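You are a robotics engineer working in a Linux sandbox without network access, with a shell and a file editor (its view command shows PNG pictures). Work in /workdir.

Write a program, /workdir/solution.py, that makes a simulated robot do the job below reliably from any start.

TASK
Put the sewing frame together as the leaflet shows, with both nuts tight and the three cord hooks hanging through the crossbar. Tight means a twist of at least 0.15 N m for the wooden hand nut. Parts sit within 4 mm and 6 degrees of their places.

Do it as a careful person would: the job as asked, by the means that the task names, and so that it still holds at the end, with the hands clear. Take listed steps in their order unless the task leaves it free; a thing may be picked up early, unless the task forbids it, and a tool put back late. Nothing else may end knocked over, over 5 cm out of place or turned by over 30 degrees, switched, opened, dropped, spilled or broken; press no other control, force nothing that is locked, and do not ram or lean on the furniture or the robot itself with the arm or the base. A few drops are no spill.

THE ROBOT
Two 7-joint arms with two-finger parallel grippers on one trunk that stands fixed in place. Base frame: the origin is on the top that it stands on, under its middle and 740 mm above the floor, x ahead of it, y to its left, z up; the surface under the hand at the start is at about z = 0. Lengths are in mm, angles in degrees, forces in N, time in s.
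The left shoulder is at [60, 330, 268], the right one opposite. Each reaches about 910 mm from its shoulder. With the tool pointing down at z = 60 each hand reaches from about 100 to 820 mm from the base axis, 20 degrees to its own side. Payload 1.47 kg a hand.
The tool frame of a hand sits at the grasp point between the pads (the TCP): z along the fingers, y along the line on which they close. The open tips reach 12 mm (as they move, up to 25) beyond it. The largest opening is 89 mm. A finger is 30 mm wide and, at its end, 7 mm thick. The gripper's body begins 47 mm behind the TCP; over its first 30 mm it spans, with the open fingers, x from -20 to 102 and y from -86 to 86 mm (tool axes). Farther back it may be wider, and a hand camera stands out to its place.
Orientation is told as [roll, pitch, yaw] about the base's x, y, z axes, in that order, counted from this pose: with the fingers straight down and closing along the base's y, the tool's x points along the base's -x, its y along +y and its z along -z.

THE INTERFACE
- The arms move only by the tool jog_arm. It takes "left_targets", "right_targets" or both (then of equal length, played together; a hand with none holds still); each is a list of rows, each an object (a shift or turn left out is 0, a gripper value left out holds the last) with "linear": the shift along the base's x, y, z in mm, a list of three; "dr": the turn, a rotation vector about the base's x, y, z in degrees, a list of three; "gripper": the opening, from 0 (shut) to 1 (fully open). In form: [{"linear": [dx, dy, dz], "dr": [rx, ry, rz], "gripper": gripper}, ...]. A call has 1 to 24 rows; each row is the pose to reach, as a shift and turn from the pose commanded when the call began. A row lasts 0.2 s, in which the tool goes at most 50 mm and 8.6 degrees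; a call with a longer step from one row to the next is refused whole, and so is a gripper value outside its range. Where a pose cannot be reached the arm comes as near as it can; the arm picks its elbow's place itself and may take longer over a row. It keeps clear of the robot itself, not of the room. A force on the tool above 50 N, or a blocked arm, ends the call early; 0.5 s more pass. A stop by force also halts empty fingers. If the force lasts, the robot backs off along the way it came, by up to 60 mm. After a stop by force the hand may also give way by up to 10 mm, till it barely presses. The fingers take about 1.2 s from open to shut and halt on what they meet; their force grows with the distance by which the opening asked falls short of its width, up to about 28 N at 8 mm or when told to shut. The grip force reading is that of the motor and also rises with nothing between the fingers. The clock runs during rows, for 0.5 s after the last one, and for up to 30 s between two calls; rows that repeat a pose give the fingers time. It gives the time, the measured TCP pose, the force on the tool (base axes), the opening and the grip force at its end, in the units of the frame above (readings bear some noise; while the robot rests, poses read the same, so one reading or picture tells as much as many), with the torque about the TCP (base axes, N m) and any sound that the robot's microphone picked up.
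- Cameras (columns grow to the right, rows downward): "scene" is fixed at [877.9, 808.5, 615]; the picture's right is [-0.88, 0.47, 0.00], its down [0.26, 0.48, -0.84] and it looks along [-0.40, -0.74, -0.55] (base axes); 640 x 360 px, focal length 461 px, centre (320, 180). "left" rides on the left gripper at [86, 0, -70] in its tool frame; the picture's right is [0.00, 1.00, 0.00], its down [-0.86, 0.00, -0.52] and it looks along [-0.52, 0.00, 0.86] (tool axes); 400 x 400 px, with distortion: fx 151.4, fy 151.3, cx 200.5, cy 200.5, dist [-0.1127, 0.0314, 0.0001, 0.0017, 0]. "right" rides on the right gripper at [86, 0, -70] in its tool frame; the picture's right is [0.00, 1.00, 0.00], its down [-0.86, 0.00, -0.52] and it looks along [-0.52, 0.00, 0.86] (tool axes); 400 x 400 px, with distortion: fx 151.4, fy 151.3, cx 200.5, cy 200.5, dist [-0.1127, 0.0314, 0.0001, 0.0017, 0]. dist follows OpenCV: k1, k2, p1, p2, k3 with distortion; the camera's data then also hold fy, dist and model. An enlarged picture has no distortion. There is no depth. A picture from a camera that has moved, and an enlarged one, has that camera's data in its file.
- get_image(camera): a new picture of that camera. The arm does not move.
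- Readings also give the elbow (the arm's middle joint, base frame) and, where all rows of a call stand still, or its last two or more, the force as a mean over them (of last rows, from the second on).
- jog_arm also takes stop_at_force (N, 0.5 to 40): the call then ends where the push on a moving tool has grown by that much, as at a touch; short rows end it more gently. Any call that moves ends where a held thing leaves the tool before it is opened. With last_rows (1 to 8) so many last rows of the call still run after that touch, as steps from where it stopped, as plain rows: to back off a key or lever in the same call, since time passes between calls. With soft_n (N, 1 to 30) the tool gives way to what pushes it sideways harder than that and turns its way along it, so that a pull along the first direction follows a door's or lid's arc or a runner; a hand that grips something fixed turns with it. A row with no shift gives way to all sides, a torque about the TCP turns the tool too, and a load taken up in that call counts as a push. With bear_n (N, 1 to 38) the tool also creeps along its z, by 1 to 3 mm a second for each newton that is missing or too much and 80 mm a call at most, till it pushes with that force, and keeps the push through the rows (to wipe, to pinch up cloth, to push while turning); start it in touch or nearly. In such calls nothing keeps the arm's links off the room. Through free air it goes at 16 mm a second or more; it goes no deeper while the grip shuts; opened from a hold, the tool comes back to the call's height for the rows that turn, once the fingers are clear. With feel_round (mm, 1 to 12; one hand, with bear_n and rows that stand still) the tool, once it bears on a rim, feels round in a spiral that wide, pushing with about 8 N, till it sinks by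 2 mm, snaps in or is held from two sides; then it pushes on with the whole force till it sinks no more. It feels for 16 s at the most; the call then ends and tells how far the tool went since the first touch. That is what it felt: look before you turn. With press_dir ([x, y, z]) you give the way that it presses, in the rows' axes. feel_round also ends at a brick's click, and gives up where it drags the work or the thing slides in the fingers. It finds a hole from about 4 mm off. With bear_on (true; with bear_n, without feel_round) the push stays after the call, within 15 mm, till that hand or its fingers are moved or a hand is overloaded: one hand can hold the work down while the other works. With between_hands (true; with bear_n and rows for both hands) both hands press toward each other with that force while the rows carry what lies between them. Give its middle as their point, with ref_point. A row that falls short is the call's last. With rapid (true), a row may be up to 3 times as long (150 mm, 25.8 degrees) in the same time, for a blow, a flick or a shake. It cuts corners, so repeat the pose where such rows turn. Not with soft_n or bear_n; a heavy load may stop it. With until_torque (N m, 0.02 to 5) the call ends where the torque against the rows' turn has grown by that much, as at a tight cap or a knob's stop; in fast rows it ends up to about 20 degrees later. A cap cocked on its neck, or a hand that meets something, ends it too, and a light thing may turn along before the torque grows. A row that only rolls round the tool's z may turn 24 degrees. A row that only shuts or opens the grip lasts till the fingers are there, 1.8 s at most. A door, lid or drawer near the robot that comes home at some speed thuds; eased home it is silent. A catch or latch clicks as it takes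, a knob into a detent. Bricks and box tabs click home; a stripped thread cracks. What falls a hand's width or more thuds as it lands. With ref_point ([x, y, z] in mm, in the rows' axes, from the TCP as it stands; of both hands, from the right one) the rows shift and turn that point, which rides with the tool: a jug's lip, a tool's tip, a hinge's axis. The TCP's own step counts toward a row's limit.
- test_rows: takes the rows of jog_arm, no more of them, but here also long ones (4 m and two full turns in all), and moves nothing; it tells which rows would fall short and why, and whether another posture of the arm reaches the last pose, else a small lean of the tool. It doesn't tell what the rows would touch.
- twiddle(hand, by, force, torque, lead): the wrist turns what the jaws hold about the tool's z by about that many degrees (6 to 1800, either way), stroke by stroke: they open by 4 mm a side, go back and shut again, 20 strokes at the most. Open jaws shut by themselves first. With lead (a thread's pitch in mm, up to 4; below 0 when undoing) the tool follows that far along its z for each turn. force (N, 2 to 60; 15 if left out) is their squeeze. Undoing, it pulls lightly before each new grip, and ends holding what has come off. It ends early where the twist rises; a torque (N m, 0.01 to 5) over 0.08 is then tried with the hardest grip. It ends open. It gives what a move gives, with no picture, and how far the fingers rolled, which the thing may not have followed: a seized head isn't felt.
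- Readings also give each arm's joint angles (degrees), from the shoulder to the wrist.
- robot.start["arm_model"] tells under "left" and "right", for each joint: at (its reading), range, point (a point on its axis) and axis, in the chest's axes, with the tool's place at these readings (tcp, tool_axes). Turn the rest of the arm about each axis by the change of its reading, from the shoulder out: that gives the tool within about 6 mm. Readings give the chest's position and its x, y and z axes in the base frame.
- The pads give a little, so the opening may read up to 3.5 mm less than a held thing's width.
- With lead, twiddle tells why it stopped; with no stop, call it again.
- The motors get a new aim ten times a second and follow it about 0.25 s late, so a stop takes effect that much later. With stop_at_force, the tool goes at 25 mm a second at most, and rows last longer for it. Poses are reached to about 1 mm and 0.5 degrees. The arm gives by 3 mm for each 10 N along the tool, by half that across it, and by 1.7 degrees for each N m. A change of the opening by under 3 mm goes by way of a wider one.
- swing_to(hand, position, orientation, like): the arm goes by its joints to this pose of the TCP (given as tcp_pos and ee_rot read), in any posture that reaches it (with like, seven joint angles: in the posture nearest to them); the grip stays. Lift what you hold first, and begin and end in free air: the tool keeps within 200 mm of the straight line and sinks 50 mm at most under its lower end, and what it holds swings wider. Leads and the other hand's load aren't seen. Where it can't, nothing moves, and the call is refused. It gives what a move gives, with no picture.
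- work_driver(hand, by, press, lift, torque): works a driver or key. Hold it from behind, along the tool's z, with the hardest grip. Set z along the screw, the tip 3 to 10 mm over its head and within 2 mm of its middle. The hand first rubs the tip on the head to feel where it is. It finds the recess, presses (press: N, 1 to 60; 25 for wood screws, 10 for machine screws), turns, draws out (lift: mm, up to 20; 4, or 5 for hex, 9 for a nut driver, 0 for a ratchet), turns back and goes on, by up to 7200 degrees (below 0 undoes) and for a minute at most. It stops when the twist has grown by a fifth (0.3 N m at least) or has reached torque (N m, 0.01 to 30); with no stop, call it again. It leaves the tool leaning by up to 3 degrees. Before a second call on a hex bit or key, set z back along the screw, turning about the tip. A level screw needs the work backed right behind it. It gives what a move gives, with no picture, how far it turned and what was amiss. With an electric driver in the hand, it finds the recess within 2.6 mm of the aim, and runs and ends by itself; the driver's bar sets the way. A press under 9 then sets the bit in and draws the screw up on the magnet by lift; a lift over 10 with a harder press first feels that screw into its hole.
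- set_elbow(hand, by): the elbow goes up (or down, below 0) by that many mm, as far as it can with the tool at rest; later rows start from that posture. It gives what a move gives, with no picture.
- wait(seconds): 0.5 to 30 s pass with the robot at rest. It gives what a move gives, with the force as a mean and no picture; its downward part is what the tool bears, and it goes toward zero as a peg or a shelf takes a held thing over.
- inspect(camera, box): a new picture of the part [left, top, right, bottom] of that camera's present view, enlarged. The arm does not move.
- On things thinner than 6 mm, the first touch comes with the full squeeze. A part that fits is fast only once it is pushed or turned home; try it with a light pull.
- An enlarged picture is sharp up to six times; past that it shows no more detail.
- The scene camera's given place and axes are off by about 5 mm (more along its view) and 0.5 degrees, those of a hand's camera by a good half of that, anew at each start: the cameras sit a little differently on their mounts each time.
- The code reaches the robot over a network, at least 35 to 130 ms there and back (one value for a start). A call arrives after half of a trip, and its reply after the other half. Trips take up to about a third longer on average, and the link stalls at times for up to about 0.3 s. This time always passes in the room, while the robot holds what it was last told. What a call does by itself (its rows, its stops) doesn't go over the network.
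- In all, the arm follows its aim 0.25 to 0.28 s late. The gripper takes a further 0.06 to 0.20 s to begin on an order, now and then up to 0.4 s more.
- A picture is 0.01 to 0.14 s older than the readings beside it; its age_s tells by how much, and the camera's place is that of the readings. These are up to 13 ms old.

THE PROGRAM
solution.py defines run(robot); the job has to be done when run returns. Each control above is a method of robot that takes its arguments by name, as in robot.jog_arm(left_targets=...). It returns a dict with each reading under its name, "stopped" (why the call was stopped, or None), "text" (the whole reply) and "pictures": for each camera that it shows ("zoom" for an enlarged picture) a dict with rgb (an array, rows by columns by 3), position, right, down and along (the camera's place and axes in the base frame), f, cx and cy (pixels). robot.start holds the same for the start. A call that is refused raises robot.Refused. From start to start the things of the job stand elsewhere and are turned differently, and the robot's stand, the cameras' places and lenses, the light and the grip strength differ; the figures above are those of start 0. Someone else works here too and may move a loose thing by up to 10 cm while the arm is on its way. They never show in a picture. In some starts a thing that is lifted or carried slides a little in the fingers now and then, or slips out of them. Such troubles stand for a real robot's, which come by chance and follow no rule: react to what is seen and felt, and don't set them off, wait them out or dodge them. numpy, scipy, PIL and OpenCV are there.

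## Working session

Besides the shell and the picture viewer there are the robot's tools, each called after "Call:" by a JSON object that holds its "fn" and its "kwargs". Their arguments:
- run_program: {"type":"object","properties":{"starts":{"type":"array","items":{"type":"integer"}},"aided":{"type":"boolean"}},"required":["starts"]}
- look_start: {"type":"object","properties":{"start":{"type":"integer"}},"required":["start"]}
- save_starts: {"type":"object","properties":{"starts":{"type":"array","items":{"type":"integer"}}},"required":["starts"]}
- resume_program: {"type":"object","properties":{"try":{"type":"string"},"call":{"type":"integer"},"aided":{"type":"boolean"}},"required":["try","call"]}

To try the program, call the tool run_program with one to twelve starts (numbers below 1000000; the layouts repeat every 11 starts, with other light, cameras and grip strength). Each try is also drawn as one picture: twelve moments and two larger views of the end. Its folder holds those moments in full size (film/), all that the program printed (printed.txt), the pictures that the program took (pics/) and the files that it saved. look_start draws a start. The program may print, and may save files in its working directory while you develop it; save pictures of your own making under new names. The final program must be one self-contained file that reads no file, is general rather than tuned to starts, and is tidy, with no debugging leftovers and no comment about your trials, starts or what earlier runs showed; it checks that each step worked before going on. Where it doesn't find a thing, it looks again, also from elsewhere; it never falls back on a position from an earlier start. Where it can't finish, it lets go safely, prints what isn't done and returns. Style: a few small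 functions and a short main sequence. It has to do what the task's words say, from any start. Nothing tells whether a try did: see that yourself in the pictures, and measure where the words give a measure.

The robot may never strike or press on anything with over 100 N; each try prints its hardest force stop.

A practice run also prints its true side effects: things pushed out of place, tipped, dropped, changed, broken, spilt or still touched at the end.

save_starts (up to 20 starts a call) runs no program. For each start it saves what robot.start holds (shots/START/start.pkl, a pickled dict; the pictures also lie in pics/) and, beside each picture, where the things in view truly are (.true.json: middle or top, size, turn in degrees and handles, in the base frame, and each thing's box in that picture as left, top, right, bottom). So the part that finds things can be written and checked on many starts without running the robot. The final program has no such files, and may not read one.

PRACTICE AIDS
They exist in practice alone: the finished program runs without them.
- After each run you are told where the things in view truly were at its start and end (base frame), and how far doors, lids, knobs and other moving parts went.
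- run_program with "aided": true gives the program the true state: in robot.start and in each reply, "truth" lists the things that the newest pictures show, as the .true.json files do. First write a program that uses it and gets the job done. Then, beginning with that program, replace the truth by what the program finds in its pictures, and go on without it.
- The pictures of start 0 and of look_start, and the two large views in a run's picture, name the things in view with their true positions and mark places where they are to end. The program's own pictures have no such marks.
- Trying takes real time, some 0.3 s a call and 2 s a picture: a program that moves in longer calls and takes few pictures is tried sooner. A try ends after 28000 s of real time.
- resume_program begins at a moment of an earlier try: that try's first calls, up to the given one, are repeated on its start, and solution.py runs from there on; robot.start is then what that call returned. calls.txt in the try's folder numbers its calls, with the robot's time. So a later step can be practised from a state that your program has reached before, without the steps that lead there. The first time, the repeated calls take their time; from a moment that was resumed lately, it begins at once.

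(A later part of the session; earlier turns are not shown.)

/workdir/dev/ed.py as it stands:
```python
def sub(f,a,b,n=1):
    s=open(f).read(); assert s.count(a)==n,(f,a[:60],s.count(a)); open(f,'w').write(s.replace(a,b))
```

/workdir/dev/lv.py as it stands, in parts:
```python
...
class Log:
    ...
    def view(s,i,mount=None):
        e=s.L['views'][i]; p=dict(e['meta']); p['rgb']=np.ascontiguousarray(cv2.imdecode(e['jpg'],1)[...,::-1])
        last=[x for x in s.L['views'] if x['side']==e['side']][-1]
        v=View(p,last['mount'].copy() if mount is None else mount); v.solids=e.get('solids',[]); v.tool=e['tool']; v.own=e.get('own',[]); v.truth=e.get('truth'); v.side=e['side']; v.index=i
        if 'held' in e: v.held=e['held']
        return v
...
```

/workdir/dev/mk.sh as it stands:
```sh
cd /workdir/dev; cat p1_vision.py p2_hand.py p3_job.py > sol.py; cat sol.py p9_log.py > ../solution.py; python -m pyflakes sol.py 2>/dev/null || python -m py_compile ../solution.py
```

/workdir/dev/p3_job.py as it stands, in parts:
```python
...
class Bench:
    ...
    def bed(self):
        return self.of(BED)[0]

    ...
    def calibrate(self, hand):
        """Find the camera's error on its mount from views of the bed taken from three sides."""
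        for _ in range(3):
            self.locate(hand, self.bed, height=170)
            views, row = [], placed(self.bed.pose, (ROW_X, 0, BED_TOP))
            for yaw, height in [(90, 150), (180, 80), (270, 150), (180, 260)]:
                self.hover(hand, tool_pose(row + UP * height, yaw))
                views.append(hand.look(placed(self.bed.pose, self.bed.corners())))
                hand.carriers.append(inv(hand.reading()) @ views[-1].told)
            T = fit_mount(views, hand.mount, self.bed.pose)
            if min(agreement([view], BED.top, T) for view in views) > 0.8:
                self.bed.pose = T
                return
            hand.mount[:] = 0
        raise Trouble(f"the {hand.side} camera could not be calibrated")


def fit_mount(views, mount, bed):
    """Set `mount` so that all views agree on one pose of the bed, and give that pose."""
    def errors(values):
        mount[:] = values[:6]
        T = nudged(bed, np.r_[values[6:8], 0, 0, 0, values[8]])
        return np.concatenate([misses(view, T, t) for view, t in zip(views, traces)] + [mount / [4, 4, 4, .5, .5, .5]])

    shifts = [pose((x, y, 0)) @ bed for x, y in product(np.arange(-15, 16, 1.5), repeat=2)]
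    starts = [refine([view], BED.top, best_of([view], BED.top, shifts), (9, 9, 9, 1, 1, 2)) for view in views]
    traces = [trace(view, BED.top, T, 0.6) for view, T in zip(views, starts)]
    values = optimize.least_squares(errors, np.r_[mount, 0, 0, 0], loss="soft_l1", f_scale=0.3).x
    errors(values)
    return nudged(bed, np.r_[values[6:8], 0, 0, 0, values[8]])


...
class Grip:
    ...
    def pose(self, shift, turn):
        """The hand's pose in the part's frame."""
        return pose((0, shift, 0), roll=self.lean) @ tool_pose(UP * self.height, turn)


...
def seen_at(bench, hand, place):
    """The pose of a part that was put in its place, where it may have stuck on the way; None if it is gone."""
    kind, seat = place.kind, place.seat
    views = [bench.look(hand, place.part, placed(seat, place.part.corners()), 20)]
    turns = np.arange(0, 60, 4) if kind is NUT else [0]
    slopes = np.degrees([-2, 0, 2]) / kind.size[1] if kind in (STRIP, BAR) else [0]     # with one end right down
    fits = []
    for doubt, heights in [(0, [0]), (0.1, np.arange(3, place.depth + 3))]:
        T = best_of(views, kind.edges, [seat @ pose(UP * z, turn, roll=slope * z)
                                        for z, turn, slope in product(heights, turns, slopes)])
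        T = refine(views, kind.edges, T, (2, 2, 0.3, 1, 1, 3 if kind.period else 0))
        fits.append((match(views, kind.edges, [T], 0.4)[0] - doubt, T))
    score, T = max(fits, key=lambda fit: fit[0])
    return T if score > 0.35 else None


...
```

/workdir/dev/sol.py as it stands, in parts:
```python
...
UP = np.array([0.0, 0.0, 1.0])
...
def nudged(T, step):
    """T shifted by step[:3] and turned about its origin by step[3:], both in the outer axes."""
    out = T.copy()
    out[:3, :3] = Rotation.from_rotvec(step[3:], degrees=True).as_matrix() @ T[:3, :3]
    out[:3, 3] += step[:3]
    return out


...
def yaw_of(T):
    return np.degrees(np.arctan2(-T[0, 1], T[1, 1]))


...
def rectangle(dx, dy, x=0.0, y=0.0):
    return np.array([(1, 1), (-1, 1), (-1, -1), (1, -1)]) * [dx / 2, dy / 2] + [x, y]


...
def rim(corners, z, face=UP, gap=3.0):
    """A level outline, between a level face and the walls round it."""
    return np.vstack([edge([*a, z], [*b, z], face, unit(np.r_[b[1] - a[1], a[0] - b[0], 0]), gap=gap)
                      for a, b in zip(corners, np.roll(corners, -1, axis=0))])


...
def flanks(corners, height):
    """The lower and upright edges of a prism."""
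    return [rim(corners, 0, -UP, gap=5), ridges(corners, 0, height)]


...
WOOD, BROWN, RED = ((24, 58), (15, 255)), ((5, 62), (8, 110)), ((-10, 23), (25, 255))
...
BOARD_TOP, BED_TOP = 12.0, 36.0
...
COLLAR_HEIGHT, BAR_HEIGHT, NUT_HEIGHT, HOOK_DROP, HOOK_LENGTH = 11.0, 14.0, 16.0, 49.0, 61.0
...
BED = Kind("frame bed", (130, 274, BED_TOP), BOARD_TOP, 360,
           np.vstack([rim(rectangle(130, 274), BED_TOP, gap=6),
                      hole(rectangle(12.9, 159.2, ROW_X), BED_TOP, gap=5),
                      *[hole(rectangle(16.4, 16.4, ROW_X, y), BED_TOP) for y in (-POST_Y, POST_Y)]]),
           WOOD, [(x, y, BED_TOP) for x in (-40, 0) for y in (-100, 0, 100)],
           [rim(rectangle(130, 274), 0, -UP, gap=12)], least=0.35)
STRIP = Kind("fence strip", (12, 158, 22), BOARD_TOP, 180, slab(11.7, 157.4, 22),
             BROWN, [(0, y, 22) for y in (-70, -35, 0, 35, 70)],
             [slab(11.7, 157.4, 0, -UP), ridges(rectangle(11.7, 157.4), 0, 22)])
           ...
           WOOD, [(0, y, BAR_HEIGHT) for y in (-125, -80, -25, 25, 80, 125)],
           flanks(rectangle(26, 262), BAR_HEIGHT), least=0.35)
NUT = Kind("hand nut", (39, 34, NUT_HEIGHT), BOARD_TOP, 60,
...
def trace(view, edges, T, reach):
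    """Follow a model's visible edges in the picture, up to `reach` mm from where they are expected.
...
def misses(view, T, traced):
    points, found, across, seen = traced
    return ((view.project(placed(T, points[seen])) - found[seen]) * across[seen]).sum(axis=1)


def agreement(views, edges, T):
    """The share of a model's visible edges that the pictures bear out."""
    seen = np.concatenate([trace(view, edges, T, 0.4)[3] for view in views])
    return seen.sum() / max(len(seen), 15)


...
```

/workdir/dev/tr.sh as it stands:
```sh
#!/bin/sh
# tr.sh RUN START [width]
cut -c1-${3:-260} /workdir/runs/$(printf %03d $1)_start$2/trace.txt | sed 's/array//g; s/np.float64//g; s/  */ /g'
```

```bash
cd /workdir/dev; python - <<'E'
from ed import sub
sub('p3_job.py','''    """Set `mount` so that all views agree on one pose of the bed, and give that pose."""
    def errors(values):
        mount[:] = values[:6]
        T = nudged(bed, np.r_[values[6:8], 0, 0, 0, values[8]])
        return np.concatenate([misses(view, T, t) for view, t in zip(views, traces)] + [mount / [4, 4, 4, .5, .5, .5]])
''','''    """Set `mount` so that all views agree on one pose of the bed, and give that pose."""
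    def errors(values):
        mount[:] = values[:6]
        T = nudged(bed, np.r_[values[6:8], 0, 0, 0, values[8]])
        spin = views[0].told[2, :3] @ mount[3:]     # views from one spot cannot tell this from a turn of the bed
        doubts = np.r_[mount / [4, 4, 4, 0.5, 0.5, 0.5], 200 * spin]
        return np.concatenate([misses(view, T, t) for view, t in zip(views, traces)] + [doubts])
''')
sub('p1_vision.py','''           WOOD, [(x, y, BED_TOP) for x in (-40, 0) for y in (-100, 0, 100)],
           [rim(rectangle(130, 274), 0, -UP, gap=12)], least=0.35)''','''           WOOD, [(x, y, BED_TOP) for x in (-55, -15, 55) for y in (-80, 0, 80)],
           [rim(rectangle(130, 274), 0, -UP, gap=12)], least=0.25, sure=0.33)''')
sub('p1_vision.py','''flanks(rectangle(26, 262), BAR_HEIGHT), least=0.35)''','''flanks(rectangle(26, 262), BAR_HEIGHT), least=0.35, sure=0.36)''')
sub('p3_job.py','''    return T if score > 0.35 else None''','''    return T if score > (0.66 if kind is STRIP else 0.37) else None      # the empty groove looks much like the strip''')
E
sh mk.sh; awk 'length>120' sol.py
cat > t30.py <<'E'
from lv import *
import glob,os,re
rows=[]
for d in sorted(glob.glob('/workdir/runs/01[567]_start*')+glob.glob('/workdir/runs/02[27]_start*')):
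    if not os.path.exists(d+'/log.pkl'): continue
    L=Log(int(d[14:17]),int(d.split('start')[1]))
    for m in re.finditer(r'v(\d+) mount (left|right)',open(d+'/trace.txt').read()):
        n=int(m[1]); mount=np.zeros(6); views=[L.view(i) for i in range(n-4,n)]
        for v in views: v.mount=mount
        T0=[T for t,k,T,vs in L.fits if k=='frame bed' and vs and vs[0]<n-4][-1]
        T=fit_mount(views,mount,T0); ag=min(agreement([v],BED.top,T) for v in views)
        rows.append(np.r_[mount,T[0,3]-398,(T[1,3]-27+50)%100-50,yaw_of(T),ag])
        if abs(yaw_of(T))>.4 or ag<.9: print(d[14:],m[2],rows[-1])
a=np.array(rows); print(len(a),a.mean(0),a.std(0),abs(a).max(0),a[:,-1].min())
E
OMP_NUM_THREADS=1 python t30.py
```

```text
015_start11 right [ 1.91  0.81 -1.01  0.01  0.05  0.03 -0.55  0.57 -0.03  0.88]
015_start14 right [-1.93  1.01  4.91  0.13 -0.25 -0.15 -0.22 -0.09  0.12  0.88]
015_start4 right [ 1.38  1.18  2.01 -0.45 -0.07 -0.04  0.47  0.88 -0.04  0.9 ]
016_start24 left [ 2.22  0.41  1.69  0.19 -0.1  -0.06  0.17 -0.97  0.43  0.98]
016_start26 left [-1.02 -4.23  4.65 -0.23  0.    0.    0.31  0.21  0.08  0.89]
017_start11 left [-0.51  2.15 -5.7   0.16 -0.03 -0.02 -0.37  1.09  0.11  0.87]
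017_start3 right [-1.65  0.94 -8.36 -0.13  0.18  0.11 -0.03  0.5  -0.07  0.87]
027_start3 right [-0.46  1.52 -6.28  0.07 -0.03 -0.02 -0.04  1.56  0.02  0.63]
98 [-0.16 -0.09 -0.43 -0.04  0.    0.    0.02  0.05  0.02  0.97] [1.67 2.09 3.22 0.2  0.18 0.11 0.57 0.66 0.14 0.05] [5.12 5.26 8.95 0.54 0.54 0.32 1.1  1.56 0.43 1.  ] 0.6333333333333333
```

```bash
cd /workdir/dev; sed -i 's/T=fit_mount(views,mount,T0);/T=fit_mount(views,mount,fit_mount(views,mount,T0));/' t30.py; OMP_NUM_THREADS=1 python t30.py
```

```text
015_start11 right [ 1.9   0.78 -1.01  0.01  0.05  0.03 -0.55  0.57 -0.02  0.89]
015_start4 right [ 1.39  1.16  2.   -0.45 -0.07 -0.04  0.47  0.88 -0.04  0.9 ]
016_start24 left [ 2.2   0.41  1.69  0.19 -0.1  -0.06  0.17 -0.97  0.43  0.98]
98 [-0.17 -0.1  -0.49 -0.04  0.01  0.    0.03  0.01  0.02  0.98] [1.66 2.07 3.47 0.2  0.18 0.11 0.57 0.63 0.14 0.03] [5.09 5.24 9.93 0.54 0.54 0.32 1.1  1.16 0.43 1.  ] 0.8851851851851852
```

```bash
cd /workdir/dev; for s in 0 5 7; do echo "--- $s"; sh tr.sh 27 $s 230 | grep -E "INJ|TROUBLE|PIN|SEARCH|CLOSE|MEET|MISS|PUTBACK" | tail -12; done
```

```text
--- 0
 449.1 c211 v74 . jog l [] [433.1, 239.5, 272.2] F [-0.2, -0.3, -0.8] INJECTED: left the tool 
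 450.5 c212 v74 TROUBLE the collar slipped out of the fingers
 551.8 c274 v91 . jog l [] [434.4, 15.8, 273.8] F [0.1, 0.2, -0.3] INJECTED: left the tool 
 553.3 c275 v91 TROUBLE the hand nut slipped out of the fingers
 753.8 c328 v100 . jog l [] [434.0, 238.7, 273.3] F [-0.2, 0.4, -0.5] INJECTED: left the tool 
 755.4 c329 v100 TROUBLE the hand nut slipped out of the fingers
 763.6 c336 v103 TROUBLE the hand nut does not sit in its place
 764.8 c337 v103 SEARCH hand nut [432.7 239.6 208.5] rpy[ 0. 0. -0.2]
 778.6 c345 v107 PIN True hand nut [285.2 300.4 12. ] rpy[ 0. 0. 11.4] -> [283.7 301. 6.2] rpy[ -3.4 -20.1 8.7] TRUE-est [ 0.1 -1. 0.3] yaw -172.0 tilt 159
 783.0 c346 v107 TROUBLE the left hand did not get there: stopped in row 11 (left hand): the arm was blocked (upper arm on something outside); the commanded pose is now the measured one
 789.6 c351 v108 TROUBLE the left hand did not get there: None
 789.6 c351 v108 TROUBLE LABFAIL
--- 5
 178.0 c89 v40 . jog r [] [455.3, 39.7, 285.1] F [-0.1, 0.2, -0.7] INJECTED: left the tool 
 179.6 c90 v40 TROUBLE the upright slipped out of the fingers
 188.2 c97 v43 TROUBLE the upright does not sit in its place
 189.3 c98 v43 SEARCH upright [433.1 38.4 20. ] rpy[ 0. 0. -0.3]
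 221.6 c108 v47 PIN True upright [496.5 34.6 12. ] rpy[0. 0. 0.] -> [496.3 34.7 12. ] rpy[0. 0. 0.] TRUE-est [0.7 0.3 0. ] yaw 0.0 tilt 0
 313.8 c156 v60 . jog r [] [434.2, -185.0, 254.0] F [0.3, -0.2, -0.1] INJECTED: left the tool 
 313.8 c156 v60 TROUBLE the right hand did not get there: INJECTED: left the tool
 414.3 c232 v64 TROUBLE the upright does not go into its place
 595.3 c340 v68 TROUBLE the upright does not go into its place
 774.4 c429 v72 TROUBLE the upright does not go into its place
 774.4 c429 v72 TROUBLE LABFAIL
 774.4 c429 v72 PUTBACK
--- 7
1052.1 c407 v135 PIN False cord hook [461. 40.1 48. ] rpy[0. 0. 0.] ->
1069.0 c413 v138 PIN False cord hook [272.7 -45.5 27. ] rpy[0. 0. 0.] ->
1105.7 c421 v142 PIN False cord hook [ 466. -220.8 48. ] rpy[0. 0. 0.] ->
1122.8 c427 v145 PIN False cord hook L [ 467. -188.3 48. ] rpy[ 0. 0. 167.6] ->
1139.8 c434 v148 PIN False cord hook L [ 438.2 -215.6 48. ] rpy[ 0. 0. -83.6] ->
1155.6 c440 v151 PIN False cord hook [ 367.1 -153.6 48. ] rpy[0. 0. 0.] ->
1189.6 c448 v155 PIN False cord hook [468.1 71.1 48. ] rpy[0. 0. 0.] ->
1207.8 c455 v158 PIN False cord hook [381.1 71.2 48. ] rpy[0. 0. 0.] ->
1224.4 c461 v161 PIN False cord hook [306.1 2. 27. ] rpy[0. 0. 0.] ->
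1242.2 c467 v164 PIN False cord hook L [467.8 41.5 48. ] rpy[ 0. 0. 12.1] ->
1242.2 c467 v164 TROUBLE the cord hook is nowhere to be seen
1242.2 c467 v164 TROUBLE LABFAIL
```

```bash
cd /workdir/dev; python - <<'E'
from ed import sub
sub('p3_job.py','''            T = fit_mount(views, hand.mount, self.bed.pose)
''','''            T = fit_mount(views, hand.mount, fit_mount(views, hand.mount, self.bed.pose))
''')
E
sh tr.sh 27 5 200 | sed -n '/^ 313.8/,$p' | grep -v "\. jog . \[[0-9]*\] " | awk '/lowered False/{n++; if(n%14>2||n%14==0)next} {print}' | head -40; sh tr.sh 27 2 200 | sed -n '/INJ/,$p' | grep -v "\. jog . \[[0-9]*\] " | awk '/lowered False/{n++; if(n%14>2||n%14==0)next} {print}' | sed -n 5,40p
```

```text
 313.8 c156 v60 TROUBLE the right hand did not get there: INJECTED: left the tool
 315.0 c157 v60 ==== upright -112.0
 316.8 c159 v61 sight r frame bed 8 [398.7 -74. 12. ] -0.2
 322.6 c161 v61 FELT 16.2
 324.8 c163 v62 sight r frame bed 8 [398.7 -73.5 12. ] -0.2
 324.8 c165 v64 grasp upright 0.21 moved [ -4.6 0.1 -0.1 0.6 -1.9 -36.9] w 11.7 yaw 36.3 TRUE-est [ 6.9 -0.9 -0.2] yaw -3.0 tilt 8
 335.3 c170 v64 lowered False 27.9 [1.4 1.2] from [ 0.1 -0.1]
 339.5 c173 v64 lowered False 27.3 [1.9 0.8] from [0.4 0.1]
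 414.3 c232 v64 TROUBLE the upright does not go into its place
 415.3 c233 v64 ==== upright -112.0
 417.1 c235 v65 sight r frame bed 8 [398.6 -74.1 12. ] -0.2
 423.4 c237 v65 felt 0.0
 425.5 c239 v66 sight r frame bed 8 [398.7 -73.7 12. ] -0.3
 425.5 c241 v68 grasp upright 0.36 moved [-13.9 -1. -0.9 0.3 -3.9 0. ] w 11.7 yaw 89.6 TRUE-est [7.2 5.3 1.2] yaw 51.0 tilt 10
 441.0 c250 v68 lowered False 24.1 [2.4 0.9] from [-0.2 0.5]
 453.7 c260 v68 lowered False 22.5 [4.8 0.5] from [ 0.7 -0.2]
 595.3 c340 v68 TROUBLE the upright does not go into its place
 596.2 c341 v68 ==== upright -112.0
 597.8 c343 v69 sight r frame bed 8 [398.6 -74.3 12. ] -0.2
 605.3 c345 v69 FELT -28.0
 607.4 c347 v70 sight r frame bed 8 [398.5 -73.5 12. ] -0.3
 607.4 c349 v72 grasp upright 0.04 moved [ 0.1 -0.1 -0. 0. -0. -0. ] w 11.7 yaw 89.7 TRUE-est [-14.6 -10. -9.9] yaw 50.0 tilt 31
 626.0 c360 v72 lowered False -11.5 [-1.4 0.3] from [-0.3 0.4]
 637.8 c366 v72 lowered False -11.9 [0.1 0.2] from [0.1 0.2]
 774.4 c429 v72 TROUBLE the upright does not go into its place
 774.4 c429 v72 TROUBLE LABFAIL
 774.4 c429 v72 PUTBACK
 787.0 c435 v72 lowered False -12.5 [0.5 0.3] from [-0. 0.3]
 798.1 c440 v72 lowered False -12.1 [-0.4 -0.1] from [-0.2 0. ]
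 959.2 c517 v72 end cpu 97.309828857
 139.1 c69 v35 ==== upright 112.0
 147.7 c73 v36 sight r upright 15 [ 387.3 -178.8 16. ] -0.0
 150.6 c75 v37 sight r upright 10 [ 387.6 -178.8 16. ] -0.0
 163.5 c81 v38 sight r frame bed 8 [397.7 25.9 12. ] 0.0
 169.2 c83 v38 FELT 5.0
 171.4 c85 v39 sight r frame bed 8 [397.3 25.5 12. ] -0.0
 171.4 c87 v41 grasp upright 0.64 moved [-0.6 0.4 0. -0.2 -0.1 0. ] w 11.6 yaw -0.0 TRUE-est [-0.1 0.6 -0.2] yaw 0.0 tilt 0
 179.3 c90 v41 TROUBLE the upright does not go into its place
 180.4 c91 v41 ==== upright 112.0
 182.2 c93 v42 sight r frame bed 8 [397.7 25.7 12. ] 0.1
 187.8 c95 v42 FELT 15.5
 190.0 c97 v43 sight r frame bed 8 [397.5 25.9 12. ] -0.0
 190.0 c99 v45 grasp upright 0.34 moved [ -2.9 0.2 -0.1 0.2 -1.3 -28.3] w 11.6 yaw 28.3 TRUE-est [ 5.6 -1.3 0.5] yaw 1.0 tilt 5
 204.6 c108 v45 lowered False 27.1 [0.1 0.4] from [-0.6 -0.1]
 212.9 c115 v45 lowered False 27.1 [-0.7 0.7] from [-1.1 -0. ]
 284.4 c170 v45 TROUBLE the upright does not go into its place
 285.4 c171 v45 ==== upright 112.0
 287.2 c173 v46 sight r frame bed 8 [397.8 26. 12. ] 0.1
 293.7 c175 v46 FELT 2.0
 295.9 c177 v47 sight r frame bed 8 [397.7 25.7 12. ] 0.0
 295.9 c179 v49 grasp upright 0.41 moved [ 0.6 0.2 0. -0.2 -0.2 -0. ] w 11.6 yaw 0.2 TRUE-est [ 3.7 -2.1 -0.4] yaw -28.0 tilt 4
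 306.9 c185 v49 lowered False 27.7 [-0.6 0.1] from [ 0.3 -0.3]
 314.9 c192 v49 lowered False 28.1 [ 0.8 -0.2] from [ 0.3 -0.5]
 375.1 c239 v49 TROUBLE the upright does not go into its place
 376.1 c240 v49 ==== upright 112.0
 377.9 c242 v50 sight r frame bed 8 [397.6 25.8 12. ] 0.0
 383.8 c244 v50 FELT 2.9
 385.9 c246 v51 sight r frame bed 8 [397.6 25.9 12. ] -0.0
 385.9 c248 v53 grasp upright 0.46 moved [ 0.2 0.1 -0. -0. -0. -0. ] w 11.6 yaw -0.3 TRUE-est [ 3.6 -2.1 0.1] yaw -29.0 tilt 4
 394.9 c252 v53 lowered False 28.0 [-0.3 0.3] from [ 0.2 -0.1]
 397.9 c254 v53 lowered False 27.7 [-0.2 0.5] from [0.3 0.2]
 460.3 c302 v53 TROUBLE the upright does not go into its place
 460.3 c302 v53 TROUBLE LABFAIL
 460.3 c302 v53 PUTBACK
 475.6 c311 v53 lowered False 24.7 [ 1.8 -0.8] from [ 0.4 -0. ]
 483.8 c317 v53 lowered False 24.8 [1. 0.3] from [-0.2 0.3]
```

```bash
cd /workdir/dev; sh mk.sh; awk 'length>120' sol.py; python -m pyflakes sol.py 2>&1 | head; tail -3 ../solution.py; mkdir -p old28; cp p1_vision.py p2_hand.py p3_job.py sol.py old28/; cat rep.py
```

```text
python3.13: No module named pyflakes
    except Exception: _p(traceback.format_exc()); print(traceback.format_exc()[-100:])
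    _p('end cpu', _time.process_time() - t0); print('end', _S['t'])
    pickle.dump(_L, open('log.pkl', 'wb'))
import sys,re,glob,numpy as np
run=int(sys.argv[1]); only=sys.argv[2:]
for d in sorted(glob.glob(f'/workdir/runs/{run:03d}_start*'),key=lambda d:int(d.split('start')[1])):
    s=d.split('start')[1]
    if only and s not in only: continue
    out=[];cur=None;odd=[];end=''
    for l in open(d+'/trace.txt'):
        l=l.rstrip()
        if '====' in l: cur=[l.split('====')[1].split()[0][:3],'',0,'']; out.append(cur)
        m=re.search(r'grasp .* ([\d.]+) moved \[(.*?)\](.*TRUE-est \[(.*?)\] yaw (\S+) tilt (\S+))?',l)
        if m:
            mv=np.array(m.group(2).split(),float); te=np.array(m.group(4).split(),float) if m.group(3) else np.zeros(3)
            if float(m.group(1))<0.42 or abs(mv[:3]).max()>2.5 or abs(mv[3:]).max()>4 or abs(te).max()>2.2: odd.append(l)
        if 'lowered False' in l: cur[3]+='F'
        if re.search(r'jog . \[(8|11)\]',l): cur[3]+='!'
        m=re.search(r'seat .*? (None|[\d.-]+) \[(.*?)\]',l)
        if m and (m.group(1)=='None' or np.abs(np.array(m.group(2).split(),float)[:3]).max()>2.4): odd.append(l)
        if re.search('TROUBLE|FELT|MISS|SEARCH|PIN|MEET|CLOSE|PUTBACK|scene False|left the tool|leant|blocked|sound|REFUSED|Error',l) and not l.startswith(('<run',' '*4+'raise')): odd.append(l)
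        if 'end cpu' in l: end=l.split()[0]
    print('---',s,end,' '.join(f"{a}{d}" for a,b,c,d in out))
    for l in odd[:int(__import__('os').environ.get('N',14))]: print('  ',re.sub(r' +',' ',l)[:175])
```

Call:
{"fn": "run_program", "kwargs": {"starts": [44,45,46,47,48,49,50,51,52,53,54,55]}}

```text
start 44: the program ran to its end; ended at 886 s after 380 calls; force stops 0; side effects: none; picture: runs/028_start44/film.png
truly, at the start (base frame, mm): upright middle [388.0, -158.0, 121.0], turned 90.0 degrees; upright middle [388.0, -78.0, 121.0], turned 90.0 degrees; collar middle [513.0, -158.0, 18.0], turned 90.0 degrees; collar middle [513.0, -78.0, 18.0], turned 90.0 degrees; crossbar middle [538.0, 127.0, 27.0], turned 90.0 degrees; cord hook middle [353.0, 327.0, 57.0], turned 90.0 degrees; cord hook middle [353.0, 372.0, 57.0], turned 90.0 degrees; cord hook middle [353.0, 417.0, 57.0], turned 90.0 degrees; fence strip middle [538.0, 372.0, 23.0], turned 90.0 degrees; wooden hand nut middle [453.0, 332.0, 20.0], turned 90.0 degrees; wooden hand nut middle [453.0, 412.0, 20.0], turned 90.0 degrees; frame bed middle [398.0, 127.0, 30.0], turned 90.0 degrees; green work board middle [448.0, 127.0, 38.0], turned 90.0 degrees; leaflet middle [180.0, 4.0, 133.0], turned 90.0 degrees
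truly, at the end (base frame, mm): upright middle [433.0, 15.0, 125.0], turned 90.0 degrees; upright middle [433.0, 239.0, 125.0], turned 89.0 degrees; collar middle [434.0, 16.0, 188.0], turned 88.0 degrees; collar middle [433.0, 238.0, 188.0], turned 102.0 degrees; crossbar middle [433.0, 127.0, 201.0], turned 90.0 degrees; cord hook middle [433.0, 76.0, 189.0], turned 90.0 degrees; cord hook middle [432.0, 127.0, 189.0], turned 90.0 degrees; cord hook middle [433.0, 177.0, 189.0], turned 91.0 degrees; fence strip middle [433.0, 127.0, 50.0], turned 90.0 degrees; wooden hand nut middle [433.0, 15.0, 216.0], turned 138.0 degrees; wooden hand nut middle [433.0, 239.0, 216.0], turned 76.0 degrees; frame bed middle [398.0, 127.0, 30.0], turned 90.0 degrees; green work board middle [448.0, 127.0, 38.0], turned 90.0 degrees
end 886.4

start 45: the program ran to its end; ended at 871 s after 385 calls; force stops 0; side effects: none; picture: runs/028_start45/film.png
truly, at the start (base frame, mm): upright middle [388.0, -358.0, 121.0], turned 90.0 degrees; upright middle [388.0, -278.0, 121.0], turned 90.0 degrees; collar middle [513.0, -358.0, 18.0], turned 90.0 degrees; collar middle [513.0, -278.0, 18.0], turned 90.0 degrees; crossbar middle [538.0, -73.0, 27.0], turned 90.0 degrees; cord hook middle [353.0, 127.0, 57.0], turned 90.0 degrees; cord hook middle [353.0, 172.0, 57.0], turned 90.0 degrees; cord hook middle [353.0, 217.0, 57.0], turned 90.0 degrees; fence strip middle [538.0, 172.0, 23.0], turned 90.0 degrees; wooden hand nut middle [453.0, 132.0, 20.0], turned 90.0 degrees; wooden hand nut middle [453.0, 212.0, 20.0], turned 90.0 degrees; frame bed middle [398.0, -73.0, 30.0], turned 90.0 degrees; green work board middle [448.0, -73.0, 38.0], turned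 90.0 degrees; leaflet middle [171.0, 26.0, 133.0], turned 90.0 degrees
truly, at the end (base frame, mm): upright middle [432.0, -185.0, 125.0], turned 89.0 degrees; upright middle [433.0, 39.0, 125.0], turned 88.0 degrees; collar middle [433.0, -184.0, 188.0], turned 89.0 degrees; collar middle [433.0, 39.0, 188.0], turned 91.0 degrees; crossbar middle [433.0, -73.0, 201.0], turned 90.0 degrees; cord hook middle [434.0, -124.0, 189.0], turned 90.0 degrees; cord hook middle [433.0, -73.0, 189.0], turned 90.0 degrees; cord hook middle [432.0, -23.0, 189.0], turned 90.0 degrees; fence strip middle [433.0, -73.0, 50.0], turned 90.0 degrees; wooden hand nut middle [433.0, -185.0, 216.0], turned 15.0 degrees; wooden hand nut middle [433.0, 39.0, 216.0], turned 75.0 degrees; blue paste cloth middle [268.0, 570.0, 27.0]; rag tray middle [163.0, 582.0, 7.0], turned 90.0 degrees
end 870.7

start 46: the program ran to its end; ended at 876 s after 386 calls; force stops 0; side effects: none; picture: runs/028_start46/film.png
truly, at the start (base frame, mm): upright middle [388.0, -258.0, 121.0], turned 90.0 degrees; upright middle [388.0, -178.0, 121.0], turned 90.0 degrees; collar middle [513.0, -258.0, 18.0], turned 90.0 degrees; collar middle [513.0, -178.0, 18.0], turned 90.0 degrees; crossbar middle [538.0, 27.0, 27.0], turned 90.0 degrees; cord hook middle [353.0, 227.0, 57.0], turned 90.0 degrees; cord hook middle [353.0, 272.0, 57.0], turned 90.0 degrees; cord hook middle [353.0, 317.0, 57.0], turned 90.0 degrees; fence strip middle [538.0, 272.0, 23.0], turned 90.0 degrees; wooden hand nut middle [453.0, 232.0, 20.0], turned 90.0 degrees; wooden hand nut middle [453.0, 312.0, 20.0], turned 90.0 degrees; leaflet middle [171.0, 10.0, 133.0], turned 87.0 degrees; frame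 bed middle [398.0, 27.0, 30.0], turned 90.0 degrees; green work board middle [448.0, 27.0, 38.0], turned 90.0 degrees
truly, at the end (base frame, mm): upright middle [433.0, -85.0, 125.0], turned 89.0 degrees; upright middle [433.0, 139.0, 125.0], turned 88.0 degrees; collar middle [434.0, -84.0, 188.0], turned 88.0 degrees; collar middle [433.0, 139.0, 188.0], turned 98.0 degrees; crossbar middle [433.0, 27.0, 201.0], turned 90.0 degrees; cord hook middle [434.0, -24.0, 189.0], turned 90.0 degrees; cord hook middle [432.0, 27.0, 189.0], turned 91.0 degrees; cord hook middle [433.0, 76.0, 189.0], turned 90.0 degrees; fence strip middle [433.0, 27.0, 50.0], turned 90.0 degrees; wooden hand nut middle [433.0, -85.0, 216.0], turned 136.0 degrees; wooden hand nut middle [433.0, 139.0, 216.0], turned 76.0 degrees; blue paste cloth middle [267.0, 670.0, 27.0]
end 876.2

start 47: the program ran to its end; ended at 856 s after 364 calls; force stops 0; side effects: none; picture: runs/028_start47/film.png
truly, at the start (base frame, mm): upright middle [388.0, -258.0, 121.0], turned 90.0 degrees; upright middle [388.0, -178.0, 121.0], turned 90.0 degrees; collar middle [513.0, -258.0, 18.0], turned 90.0 degrees; collar middle [513.0, -178.0, 18.0], turned 90.0 degrees; crossbar middle [538.0, 27.0, 27.0], turned 90.0 degrees; cord hook middle [353.0, 227.0, 57.0], turned 90.0 degrees; cord hook middle [353.0, 272.0, 57.0], turned 90.0 degrees; cord hook middle [353.0, 317.0, 57.0], turned 90.0 degrees; fence strip middle [538.0, 272.0, 23.0], turned 90.0 degrees; wooden hand nut middle [453.0, 232.0, 20.0], turned 90.0 degrees; wooden hand nut middle [453.0, 312.0, 20.0], turned 90.0 degrees; frame bed middle [398.0, 27.0, 30.0], turned 90.0 degrees; green work board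 middle [448.0, 27.0, 38.0], turned 90.0 degrees; leaflet middle [175.0, 22.0, 133.0], turned 90.0 degrees
truly, at the end (base frame, mm): upright middle [433.0, -85.0, 125.0], turned 89.0 degrees; upright middle [433.0, 139.0, 125.0], turned 88.0 degrees; collar middle [434.0, -85.0, 188.0], turned 86.0 degrees; collar middle [433.0, 138.0, 188.0], turned 89.0 degrees; crossbar middle [433.0, 27.0, 201.0], turned 90.0 degrees; cord hook middle [434.0, -23.0, 189.0], turned 90.0 degrees; cord hook middle [434.0, 27.0, 189.0], turned 90.0 degrees; cord hook middle [433.0, 77.0, 189.0], turned 90.0 degrees; fence strip middle [433.0, 27.0, 50.0], turned 90.0 degrees; wooden hand nut middle [433.0, -85.0, 216.0], turned 135.0 degrees; wooden hand nut middle [433.0, 139.0, 216.0], turned 76.0 degrees; blue paste cloth middle [268.0, 670.0, 27.0]
end 855.5

start 48: the program ran to its end; ended at 851 s after 368 calls; force stops 0; side effects: none; picture: runs/028_start48/film.png
truly, at the start (base frame, mm): upright middle [388.0, -258.0, 121.0], turned 90.0 degrees; upright middle [388.0, -178.0, 121.0], turned 90.0 degrees; collar middle [513.0, -258.0, 18.0], turned 90.0 degrees; collar middle [513.0, -178.0, 18.0], turned 90.0 degrees; crossbar middle [538.0, 27.0, 27.0], turned 90.0 degrees; cord hook middle [353.0, 227.0, 57.0], turned 90.0 degrees; cord hook middle [353.0, 272.0, 57.0], turned 90.0 degrees; cord hook middle [353.0, 317.0, 57.0], turned 90.0 degrees; fence strip middle [538.0, 272.0, 23.0], turned 90.0 degrees; wooden hand nut middle [453.0, 232.0, 20.0], turned 90.0 degrees; wooden hand nut middle [453.0, 312.0, 20.0], turned 90.0 degrees; frame bed middle [398.0, 27.0, 30.0], turned 90.0 degrees; leaflet middle [173.0, 7.0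, 133.0], turned 91.0 degrees; green work board middle [448.0, 27.0, 38.0], turned 90.0 degrees
truly, at the end (base frame, mm): upright middle [433.0, -85.0, 125.0], turned 90.0 degrees; upright middle [433.0, 139.0, 125.0], turned 88.0 degrees; collar middle [433.0, -84.0, 188.0], turned 89.0 degrees; collar middle [433.0, 139.0, 188.0], turned 89.0 degrees; crossbar middle [433.0, 27.0, 201.0], turned 90.0 degrees; cord hook middle [433.0, -24.0, 189.0], turned 90.0 degrees; cord hook middle [432.0, 26.0, 189.0], turned 90.0 degrees; cord hook middle [433.0, 76.0, 189.0], turned 90.0 degrees; fence strip middle [433.0, 27.0, 50.0], turned 90.0 degrees; wooden hand nut middle [433.0, -85.0, 216.0], turned 136.0 degrees; wooden hand nut middle [433.0, 139.0, 216.0], turned 78.0 degrees; blue paste cloth middle [267.0, 670.0, 27.0]
end 851.4

start 49: the program ran to its end; ended at 922 s after 410 calls; force stops 0; side effects: none; picture: runs/028_start49/film.png
truly, at the start (base frame, mm): upright middle [388.0, -358.0, 121.0], turned 90.0 degrees; upright middle [388.0, -278.0, 121.0], turned 90.0 degrees; collar middle [513.0, -358.0, 18.0], turned 90.0 degrees; collar middle [513.0, -278.0, 18.0], turned 90.0 degrees; crossbar middle [538.0, -73.0, 27.0], turned 90.0 degrees; cord hook middle [353.0, 127.0, 57.0], turned 90.0 degrees; cord hook middle [353.0, 172.0, 57.0], turned 90.0 degrees; cord hook middle [353.0, 217.0, 57.0], turned 90.0 degrees; fence strip middle [538.0, 172.0, 23.0], turned 90.0 degrees; wooden hand nut middle [453.0, 132.0, 20.0], turned 90.0 degrees; wooden hand nut middle [453.0, 212.0, 20.0], turned 90.0 degrees; frame bed middle [398.0, -73.0, 30.0], turned 90.0 degrees; leaflet middle [185.0, 45.0, 133.0],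 turned 90.0 degrees; green work board middle [448.0, -73.0, 38.0], turned 90.0 degrees
truly, at the end (base frame, mm): upright middle [433.0, -185.0, 125.0], turned 89.0 degrees; upright middle [433.0, 39.0, 125.0], turned 89.0 degrees; collar middle [433.0, -185.0, 188.0], turned 87.0 degrees; collar middle [433.0, 38.0, 188.0], turned 89.0 degrees; crossbar middle [433.0, -73.0, 201.0], turned 90.0 degrees; cord hook middle [433.0, -122.0, 189.0], turned 90.0 degrees; cord hook middle [434.0, -73.0, 189.0], turned 90.0 degrees; cord hook middle [434.0, -23.0, 189.0], turned 90.0 degrees; fence strip middle [433.0, -72.0, 50.0], turned 90.0 degrees; wooden hand nut middle [433.0, -185.0, 216.0], turned 135.0 degrees; wooden hand nut middle [433.0, 39.0, 216.0], turned 75.0 degrees; blue paste cloth middle [267.0, 570.0, 27.0]; rag tray middle [163.0, 582.0, 7.0], turned 90.0 degrees; frame bed middle [398.0, -73.0, 30.0], turned 90.0 degrees
end 921.7

start 50: the program ran to its end; ended at 887 s after 369 calls; force stops 0; side effects: none; picture: runs/028_start50/film.png
truly, at the start (base frame, mm): upright middle [388.0, -258.0, 121.0], turned 90.0 degrees; upright middle [388.0, -178.0, 121.0], turned 90.0 degrees; collar middle [513.0, -258.0, 18.0], turned 90.0 degrees; collar middle [513.0, -178.0, 18.0], turned 90.0 degrees; crossbar middle [538.0, 27.0, 27.0], turned 90.0 degrees; cord hook middle [353.0, 227.0, 57.0], turned 90.0 degrees; cord hook middle [353.0, 272.0, 57.0], turned 90.0 degrees; cord hook middle [353.0, 317.0, 57.0], turned 90.0 degrees; fence strip middle [538.0, 272.0, 23.0], turned 90.0 degrees; wooden hand nut middle [453.0, 232.0, 20.0], turned 90.0 degrees; wooden hand nut middle [453.0, 312.0, 20.0], turned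 90.0 degrees; frame bed middle [398.0, 27.0, 30.0], turned 90.0 degrees; green work board middle [448.0, 27.0, 38.0], turned 90.0 degrees; leaflet middle [168.0, 15.0, 133.0], turned 93.0 degrees
truly, at the end (base frame, mm): upright middle [433.0, -85.0, 125.0], turned 90.0 degrees; upright middle [433.0, 139.0, 125.0], turned 88.0 degrees; collar middle [434.0, -84.0, 188.0], turned 89.0 degrees; collar middle [434.0, 139.0, 188.0], turned 89.0 degrees; crossbar middle [433.0, 27.0, 201.0], turned 90.0 degrees; cord hook middle [434.0, -23.0, 189.0], turned 91.0 degrees; cord hook middle [433.0, 27.0, 189.0], turned 91.0 degrees; cord hook middle [433.0, 76.0, 189.0], turned 91.0 degrees; fence strip middle [433.0, 27.0, 50.0], turned 90.0 degrees; wooden hand nut middle [433.0, -85.0, 216.0], turned 19.0 degrees; wooden hand nut middle [433.0, 139.0, 216.0], turned 76.0 degrees; blue paste cloth middle [268.0, 670.0, 27.0]
end 886.5

start 51: the program ran to its end; ended at 845 s after 358 calls; force stops 0; side effects: none; picture: runs/028_start51/film.png
truly, at the start (base frame, mm): upright middle [388.0, -358.0, 121.0], turned 90.0 degrees; upright middle [388.0, -278.0, 121.0], turned 90.0 degrees; collar middle [513.0, -358.0, 18.0], turned 90.0 degrees; collar middle [513.0, -278.0, 18.0], turned 90.0 degrees; crossbar middle [538.0, -73.0, 27.0], turned 90.0 degrees; cord hook middle [353.0, 127.0, 57.0], turned 90.0 degrees; cord hook middle [353.0, 172.0, 57.0], turned 90.0 degrees; cord hook middle [353.0, 217.0, 57.0], turned 90.0 degrees; fence strip middle [538.0, 172.0, 23.0], turned 90.0 degrees; wooden hand nut middle [453.0, 132.0, 20.0], turned 90.0 degrees; wooden hand nut middle [453.0, 212.0, 20.0], turned 90.0 degrees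; leaflet middle [161.0, 40.0, 133.0], turned 89.0 degrees; green work board middle [448.0, -73.0, 38.0], turned 90.0 degrees; frame bed middle [398.0, -73.0, 30.0], turned 90.0 degrees
truly, at the end (base frame, mm): upright middle [433.0, -185.0, 125.0], turned 89.0 degrees; upright middle [434.0, 39.0, 125.0], turned 88.0 degrees; collar middle [433.0, -185.0, 188.0], turned 96.0 degrees; collar middle [434.0, 38.0, 188.0], turned 90.0 degrees; crossbar middle [433.0, -73.0, 201.0], turned 90.0 degrees; cord hook middle [433.0, -125.0, 189.0], turned 90.0 degrees; cord hook middle [434.0, -76.0, 189.0], turned 89.0 degrees; cord hook middle [433.0, -23.0, 189.0], turned 90.0 degrees; fence strip middle [433.0, -73.0, 50.0], turned 90.0 degrees; wooden hand nut middle [433.0, -185.0, 216.0], turned 135.0 degrees; wooden hand nut middle [434.0, 39.0, 216.0], turned 75.0 degrees; blue paste cloth middle [268.0, 570.0, 27.0]; rag tray middle [163.0, 582.0, 7.0], turned 90.0 degrees
end 844.5

start 52: the program ran to its end; ended at 884 s after 388 calls; force stops 0; side effects: none; picture: runs/028_start52/film.png
truly, at the start (base frame, mm): upright middle [388.0, -358.0, 121.0], turned 90.0 degrees; upright middle [388.0, -278.0, 121.0], turned 90.0 degrees; collar middle [513.0, -358.0, 18.0], turned 90.0 degrees; collar middle [513.0, -278.0, 18.0], turned 90.0 degrees; crossbar middle [538.0, -73.0, 27.0], turned 90.0 degrees; cord hook middle [353.0, 127.0, 57.0], turned 90.0 degrees; cord hook middle [353.0, 172.0, 57.0], turned 90.0 degrees; cord hook middle [353.0, 217.0, 57.0], turned 90.0 degrees; fence strip middle [538.0, 172.0, 23.0], turned 90.0 degrees; wooden hand nut middle [453.0, 132.0, 20.0], turned 90.0 degrees; wooden hand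 nut middle [453.0, 212.0, 20.0], turned 90.0 degrees; frame bed middle [398.0, -73.0, 30.0], turned 90.0 degrees; green work board middle [448.0, -73.0, 38.0], turned 90.0 degrees; leaflet middle [159.0, -23.0, 133.0], turned 90.0 degrees
truly, at the end (base frame, mm): upright middle [433.0, -184.0, 125.0], turned 90.0 degrees; upright middle [433.0, 39.0, 125.0], turned 89.0 degrees; collar middle [434.0, -184.0, 188.0], turned 89.0 degrees; collar middle [433.0, 40.0, 188.0], turned 80.0 degrees; crossbar middle [433.0, -73.0, 201.0], turned 90.0 degrees; cord hook middle [434.0, -123.0, 189.0], turned 91.0 degrees; cord hook middle [433.0, -73.0, 189.0], turned 90.0 degrees; cord hook middle [434.0, -22.0, 189.0], turned 91.0 degrees; fence strip middle [433.0, -72.0, 50.0], turned 90.0 degrees; wooden hand nut middle [433.0, -184.0, 216.0], turned 136.0 degrees; wooden hand nut middle [433.0, 39.0, 216.0], turned 75.0 degrees; blue paste cloth middle [267.0, 570.0, 27.0]; rag tray middle [163.0, 582.0, 7.0], turned 90.0 degrees; frame bed middle [398.0, -73.0, 30.0], turned 90.0 degrees
end 884.2

start 53: the program ran to its end; ended at 854 s after 342 calls; force stops 0; side effects: none; picture: runs/028_start53/film.png
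truly, at the start (base frame, mm): upright middle [388.0, -258.0, 121.0], turned 90.0 degrees; upright middle [388.0, -178.0, 121.0], turned 90.0 degrees; collar middle [513.0, -258.0, 18.0], turned 90.0 degrees; collar middle [513.0, -178.0, 18.0], turned 90.0 degrees; crossbar middle [538.0, 27.0, 27.0], turned 90.0 degrees; cord hook middle [353.0, 227.0, 57.0], turned 90.0 degrees; cord hook middle [353.0, 272.0, 57.0], turned 90.0 degrees; cord hook middle [353.0, 317.0, 57.0], turned 90.0 degrees; fence strip middle [538.0, 272.0, 23.0], turned 90.0 degrees; wooden hand nut middle [453.0, 232.0, 20.0], turned 90.0 degrees; wooden hand nut middle [453.0, 312.0, 20.0], turned 90.0 degrees; frame bed middle [398.0, 27.0, 30.0], turned 90.0 degrees; leaflet middle [181.0, 45.0, 133.0], turned 90.0 degrees; green work board middle [448.0, 27.0, 38.0], turned 90.0 degrees
truly, at the end (base frame, mm): upright middle [433.0, -85.0, 125.0], turned 89.0 degrees; upright middle [433.0, 139.0, 125.0], turned 88.0 degrees; collar middle [433.0, -84.0, 188.0], turned 99.0 degrees; collar middle [433.0, 139.0, 188.0], turned 91.0 degrees; crossbar middle [434.0, 27.0, 201.0], turned 90.0 degrees; cord hook middle [435.0, -22.0, 189.0], turned 90.0 degrees; cord hook middle [434.0, 28.0, 189.0], turned 90.0 degrees; cord hook middle [434.0, 76.0, 189.0], turned 90.0 degrees; fence strip middle [433.0, 27.0, 50.0], turned 90.0 degrees; wooden hand nut middle [433.0, -85.0, 216.0], turned 14.0 degrees; wooden hand nut middle [433.0, 139.0, 216.0], turned 77.0 degrees; blue paste cloth middle [267.0, 670.0, 27.0]
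end 853.8

start 54: the program ran to its end; ended at 907 s after 389 calls; force stops 0; side effects: none; picture: runs/028_start54/film.png
truly, at the start (base frame, mm): upright middle [388.0, -158.0, 121.0], turned 90.0 degrees; upright middle [388.0, -78.0, 121.0], turned 90.0 degrees; collar middle [513.0, -158.0, 18.0], turned 90.0 degrees; collar middle [513.0, -78.0, 18.0], turned 90.0 degrees; crossbar middle [538.0, 127.0, 27.0], turned 90.0 degrees; cord hook middle [353.0, 327.0, 57.0], turned 90.0 degrees; cord hook middle [353.0, 372.0, 57.0], turned 90.0 degrees; cord hook middle [353.0, 417.0, 57.0], turned 90.0 degrees; fence strip middle [538.0, 372.0, 23.0], turned 90.0 degrees; wooden hand nut middle [453.0, 332.0, 20.0], turned 90.0 degrees; wooden hand nut middle [453.0, 412.0, 20.0], turned 90.0 degrees; frame bed middle [398.0, 127.0, 30.0], turned 90.0 degrees; green work board middle [448.0, 127.0, 38.0], turned 90.0 degrees; leaflet middle [174.0, 23.0, 133.0], turned 91.0 degrees
truly, at the end (base frame, mm): upright middle [433.0, 15.0, 125.0], turned 89.0 degrees; upright middle [434.0, 239.0, 125.0], turned 88.0 degrees; collar middle [433.0, 15.0, 188.0], turned 87.0 degrees; collar middle [434.0, 239.0, 188.0], turned 89.0 degrees; crossbar middle [433.0, 127.0, 201.0], turned 89.0 degrees; cord hook middle [433.0, 79.0, 189.0], turned 90.0 degrees; cord hook middle [434.0, 127.0, 189.0], turned 90.0 degrees; cord hook middle [435.0, 176.0, 189.0], turned 90.0 degrees; fence strip middle [433.0, 127.0, 50.0], turned 90.0 degrees; wooden hand nut middle [433.0, 15.0, 216.0], turned 135.0 degrees; wooden hand nut middle [434.0, 239.0, 216.0], turned 76.0 degrees; frame bed middle [398.0, 127.0, 30.0], turned 90.0 degrees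; green work board middle [448.0, 127.0, 38.0], turned 90.0 degrees
end 906.8

start 55: the program ran to its end; ended at 863 s after 367 calls; force stops 0; side effects: none; picture: runs/028_start55/film.png
truly, at the start (base frame, mm): upright middle [388.0, -158.0, 121.0], turned 90.0 degrees; upright middle [388.0, -78.0, 121.0], turned 90.0 degrees; collar middle [513.0, -158.0, 18.0], turned 90.0 degrees; collar middle [513.0, -78.0, 18.0], turned 90.0 degrees; crossbar middle [538.0, 127.0, 27.0], turned 90.0 degrees; cord hook middle [353.0, 327.0, 57.0], turned 90.0 degrees; cord hook middle [353.0, 372.0, 57.0], turned 90.0 degrees; cord hook middle [353.0, 417.0, 57.0], turned 90.0 degrees; fence strip middle [538.0, 372.0, 23.0], turned 90.0 degrees; wooden hand nut middle [453.0, 332.0, 20.0], turned 90.0 degrees; wooden hand nut middle [453.0, 412.0, 20.0], turned 90.0 degrees; frame bed middle [398.0, 127.0, 30.0], turned 90.0 degrees; green work board middle [448.0, 127.0, 38.0], turned 90.0 degrees; leaflet middle [180.0, 4.0, 133.0], turned 90.0 degrees
truly, at the end (base frame, mm): upright middle [433.0, 15.0, 125.0], turned 90.0 degrees; upright middle [433.0, 239.0, 125.0], turned 88.0 degrees; collar middle [434.0, 16.0, 188.0], turned 89.0 degrees; collar middle [433.0, 239.0, 188.0], turned 89.0 degrees; crossbar middle [433.0, 127.0, 201.0], turned 90.0 degrees; cord hook middle [435.0, 77.0, 189.0], turned 90.0 degrees; cord hook middle [434.0, 127.0, 189.0], turned 91.0 degrees; cord hook middle [433.0, 177.0, 189.0], turned 91.0 degrees; fence strip middle [433.0, 128.0, 50.0], turned 90.0 degrees; wooden hand nut middle [433.0, 15.0, 216.0], turned 16.0 degrees; wooden hand nut middle [433.0, 239.0, 216.0], turned 76.0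 degrees; frame bed middle [398.0, 127.0, 30.0], turned 90.0 degrees; green work board middle [448.0, 127.0, 38.0], turned 90.0 degrees
end 863.5
```

```bash
cd /workdir/dev; N=14 python rep.py 28
```

```text
--- 44 886.4 fen upr!! upr!!F!! col col cro han han cor!! cor cor
--- 45 870.7 fenF upr upr col col cro han han cor cor cor
--- 46 876.2 fen upr upr!! col col cro han han cor cor cor
    274.9 c158 v55 MISS r collar 15 [ 513.5 -259.8 12. ] -0.0
    274.9 c158 v55 SEARCH collar [ 513.5 -259.8 12. ] rpy[0. 0. 0.]
    288.4 c166 v59 PIN True collar [ 544.2 -199.4 12. ] rpy[0. 0. 0.] -> [ 544.4 -199.8 12. ] rpy[0. 0. 0.]
--- 47 855.5 fen upr upr col col cro han han cor cor cor
--- 48 851.4 fenFF upr upr col col cro han han cor cor cor
--- 49 921.7 fenFFFFFF upr uprF col col cro han han cor cor cor
--- 50 886.5 fenF upr upr col col cro han han cor cor cor
--- 51 844.5 fen upr upr col col cro han han cor cor cor
--- 52 884.2 fen upr uprF col col cro han han cor cor cor
    783.7 c331 v81 grasp cord hook 0.8 moved [ 0.3 -0. 3.7 0. 1.3 0. ] w 19.2 yaw -0.1
--- 53 853.8 fen upr upr col col cro han han cor cor cor
    327.6 c179 v64 grasp crossbar 0.75 moved [-0. 0.1 3.7 0. 0. -0.1] w 25.7 yaw 0.4
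--- 54 906.8 fen upr uprF col col cro han han cor cor cor
--- 55 863.5 fen upr upr col col cro han han cor!! cor cor
    11.4 c18 v12 MISS l upright 10 [ 387.7 -144.9 16. ] -0.3
    535.8 c242 v73 MISS l hand nut 10 [452.6 413.6 12. ] -0.2
    537.5 c244 v74 MISS l hand nut 15 [452.6 413.6 12. ] -0.2
    537.5 c244 v74 SEARCH hand nut [452.6 413.6 12. ] rpy[ 0. 0. -0.2]
    550.9 c252 v78 PIN True hand nut [397.8 419.6 12. ] rpy[0. 0. 6.5] -> [397.8 419.6 12. ] rpy[0. 0. 6.2]
```

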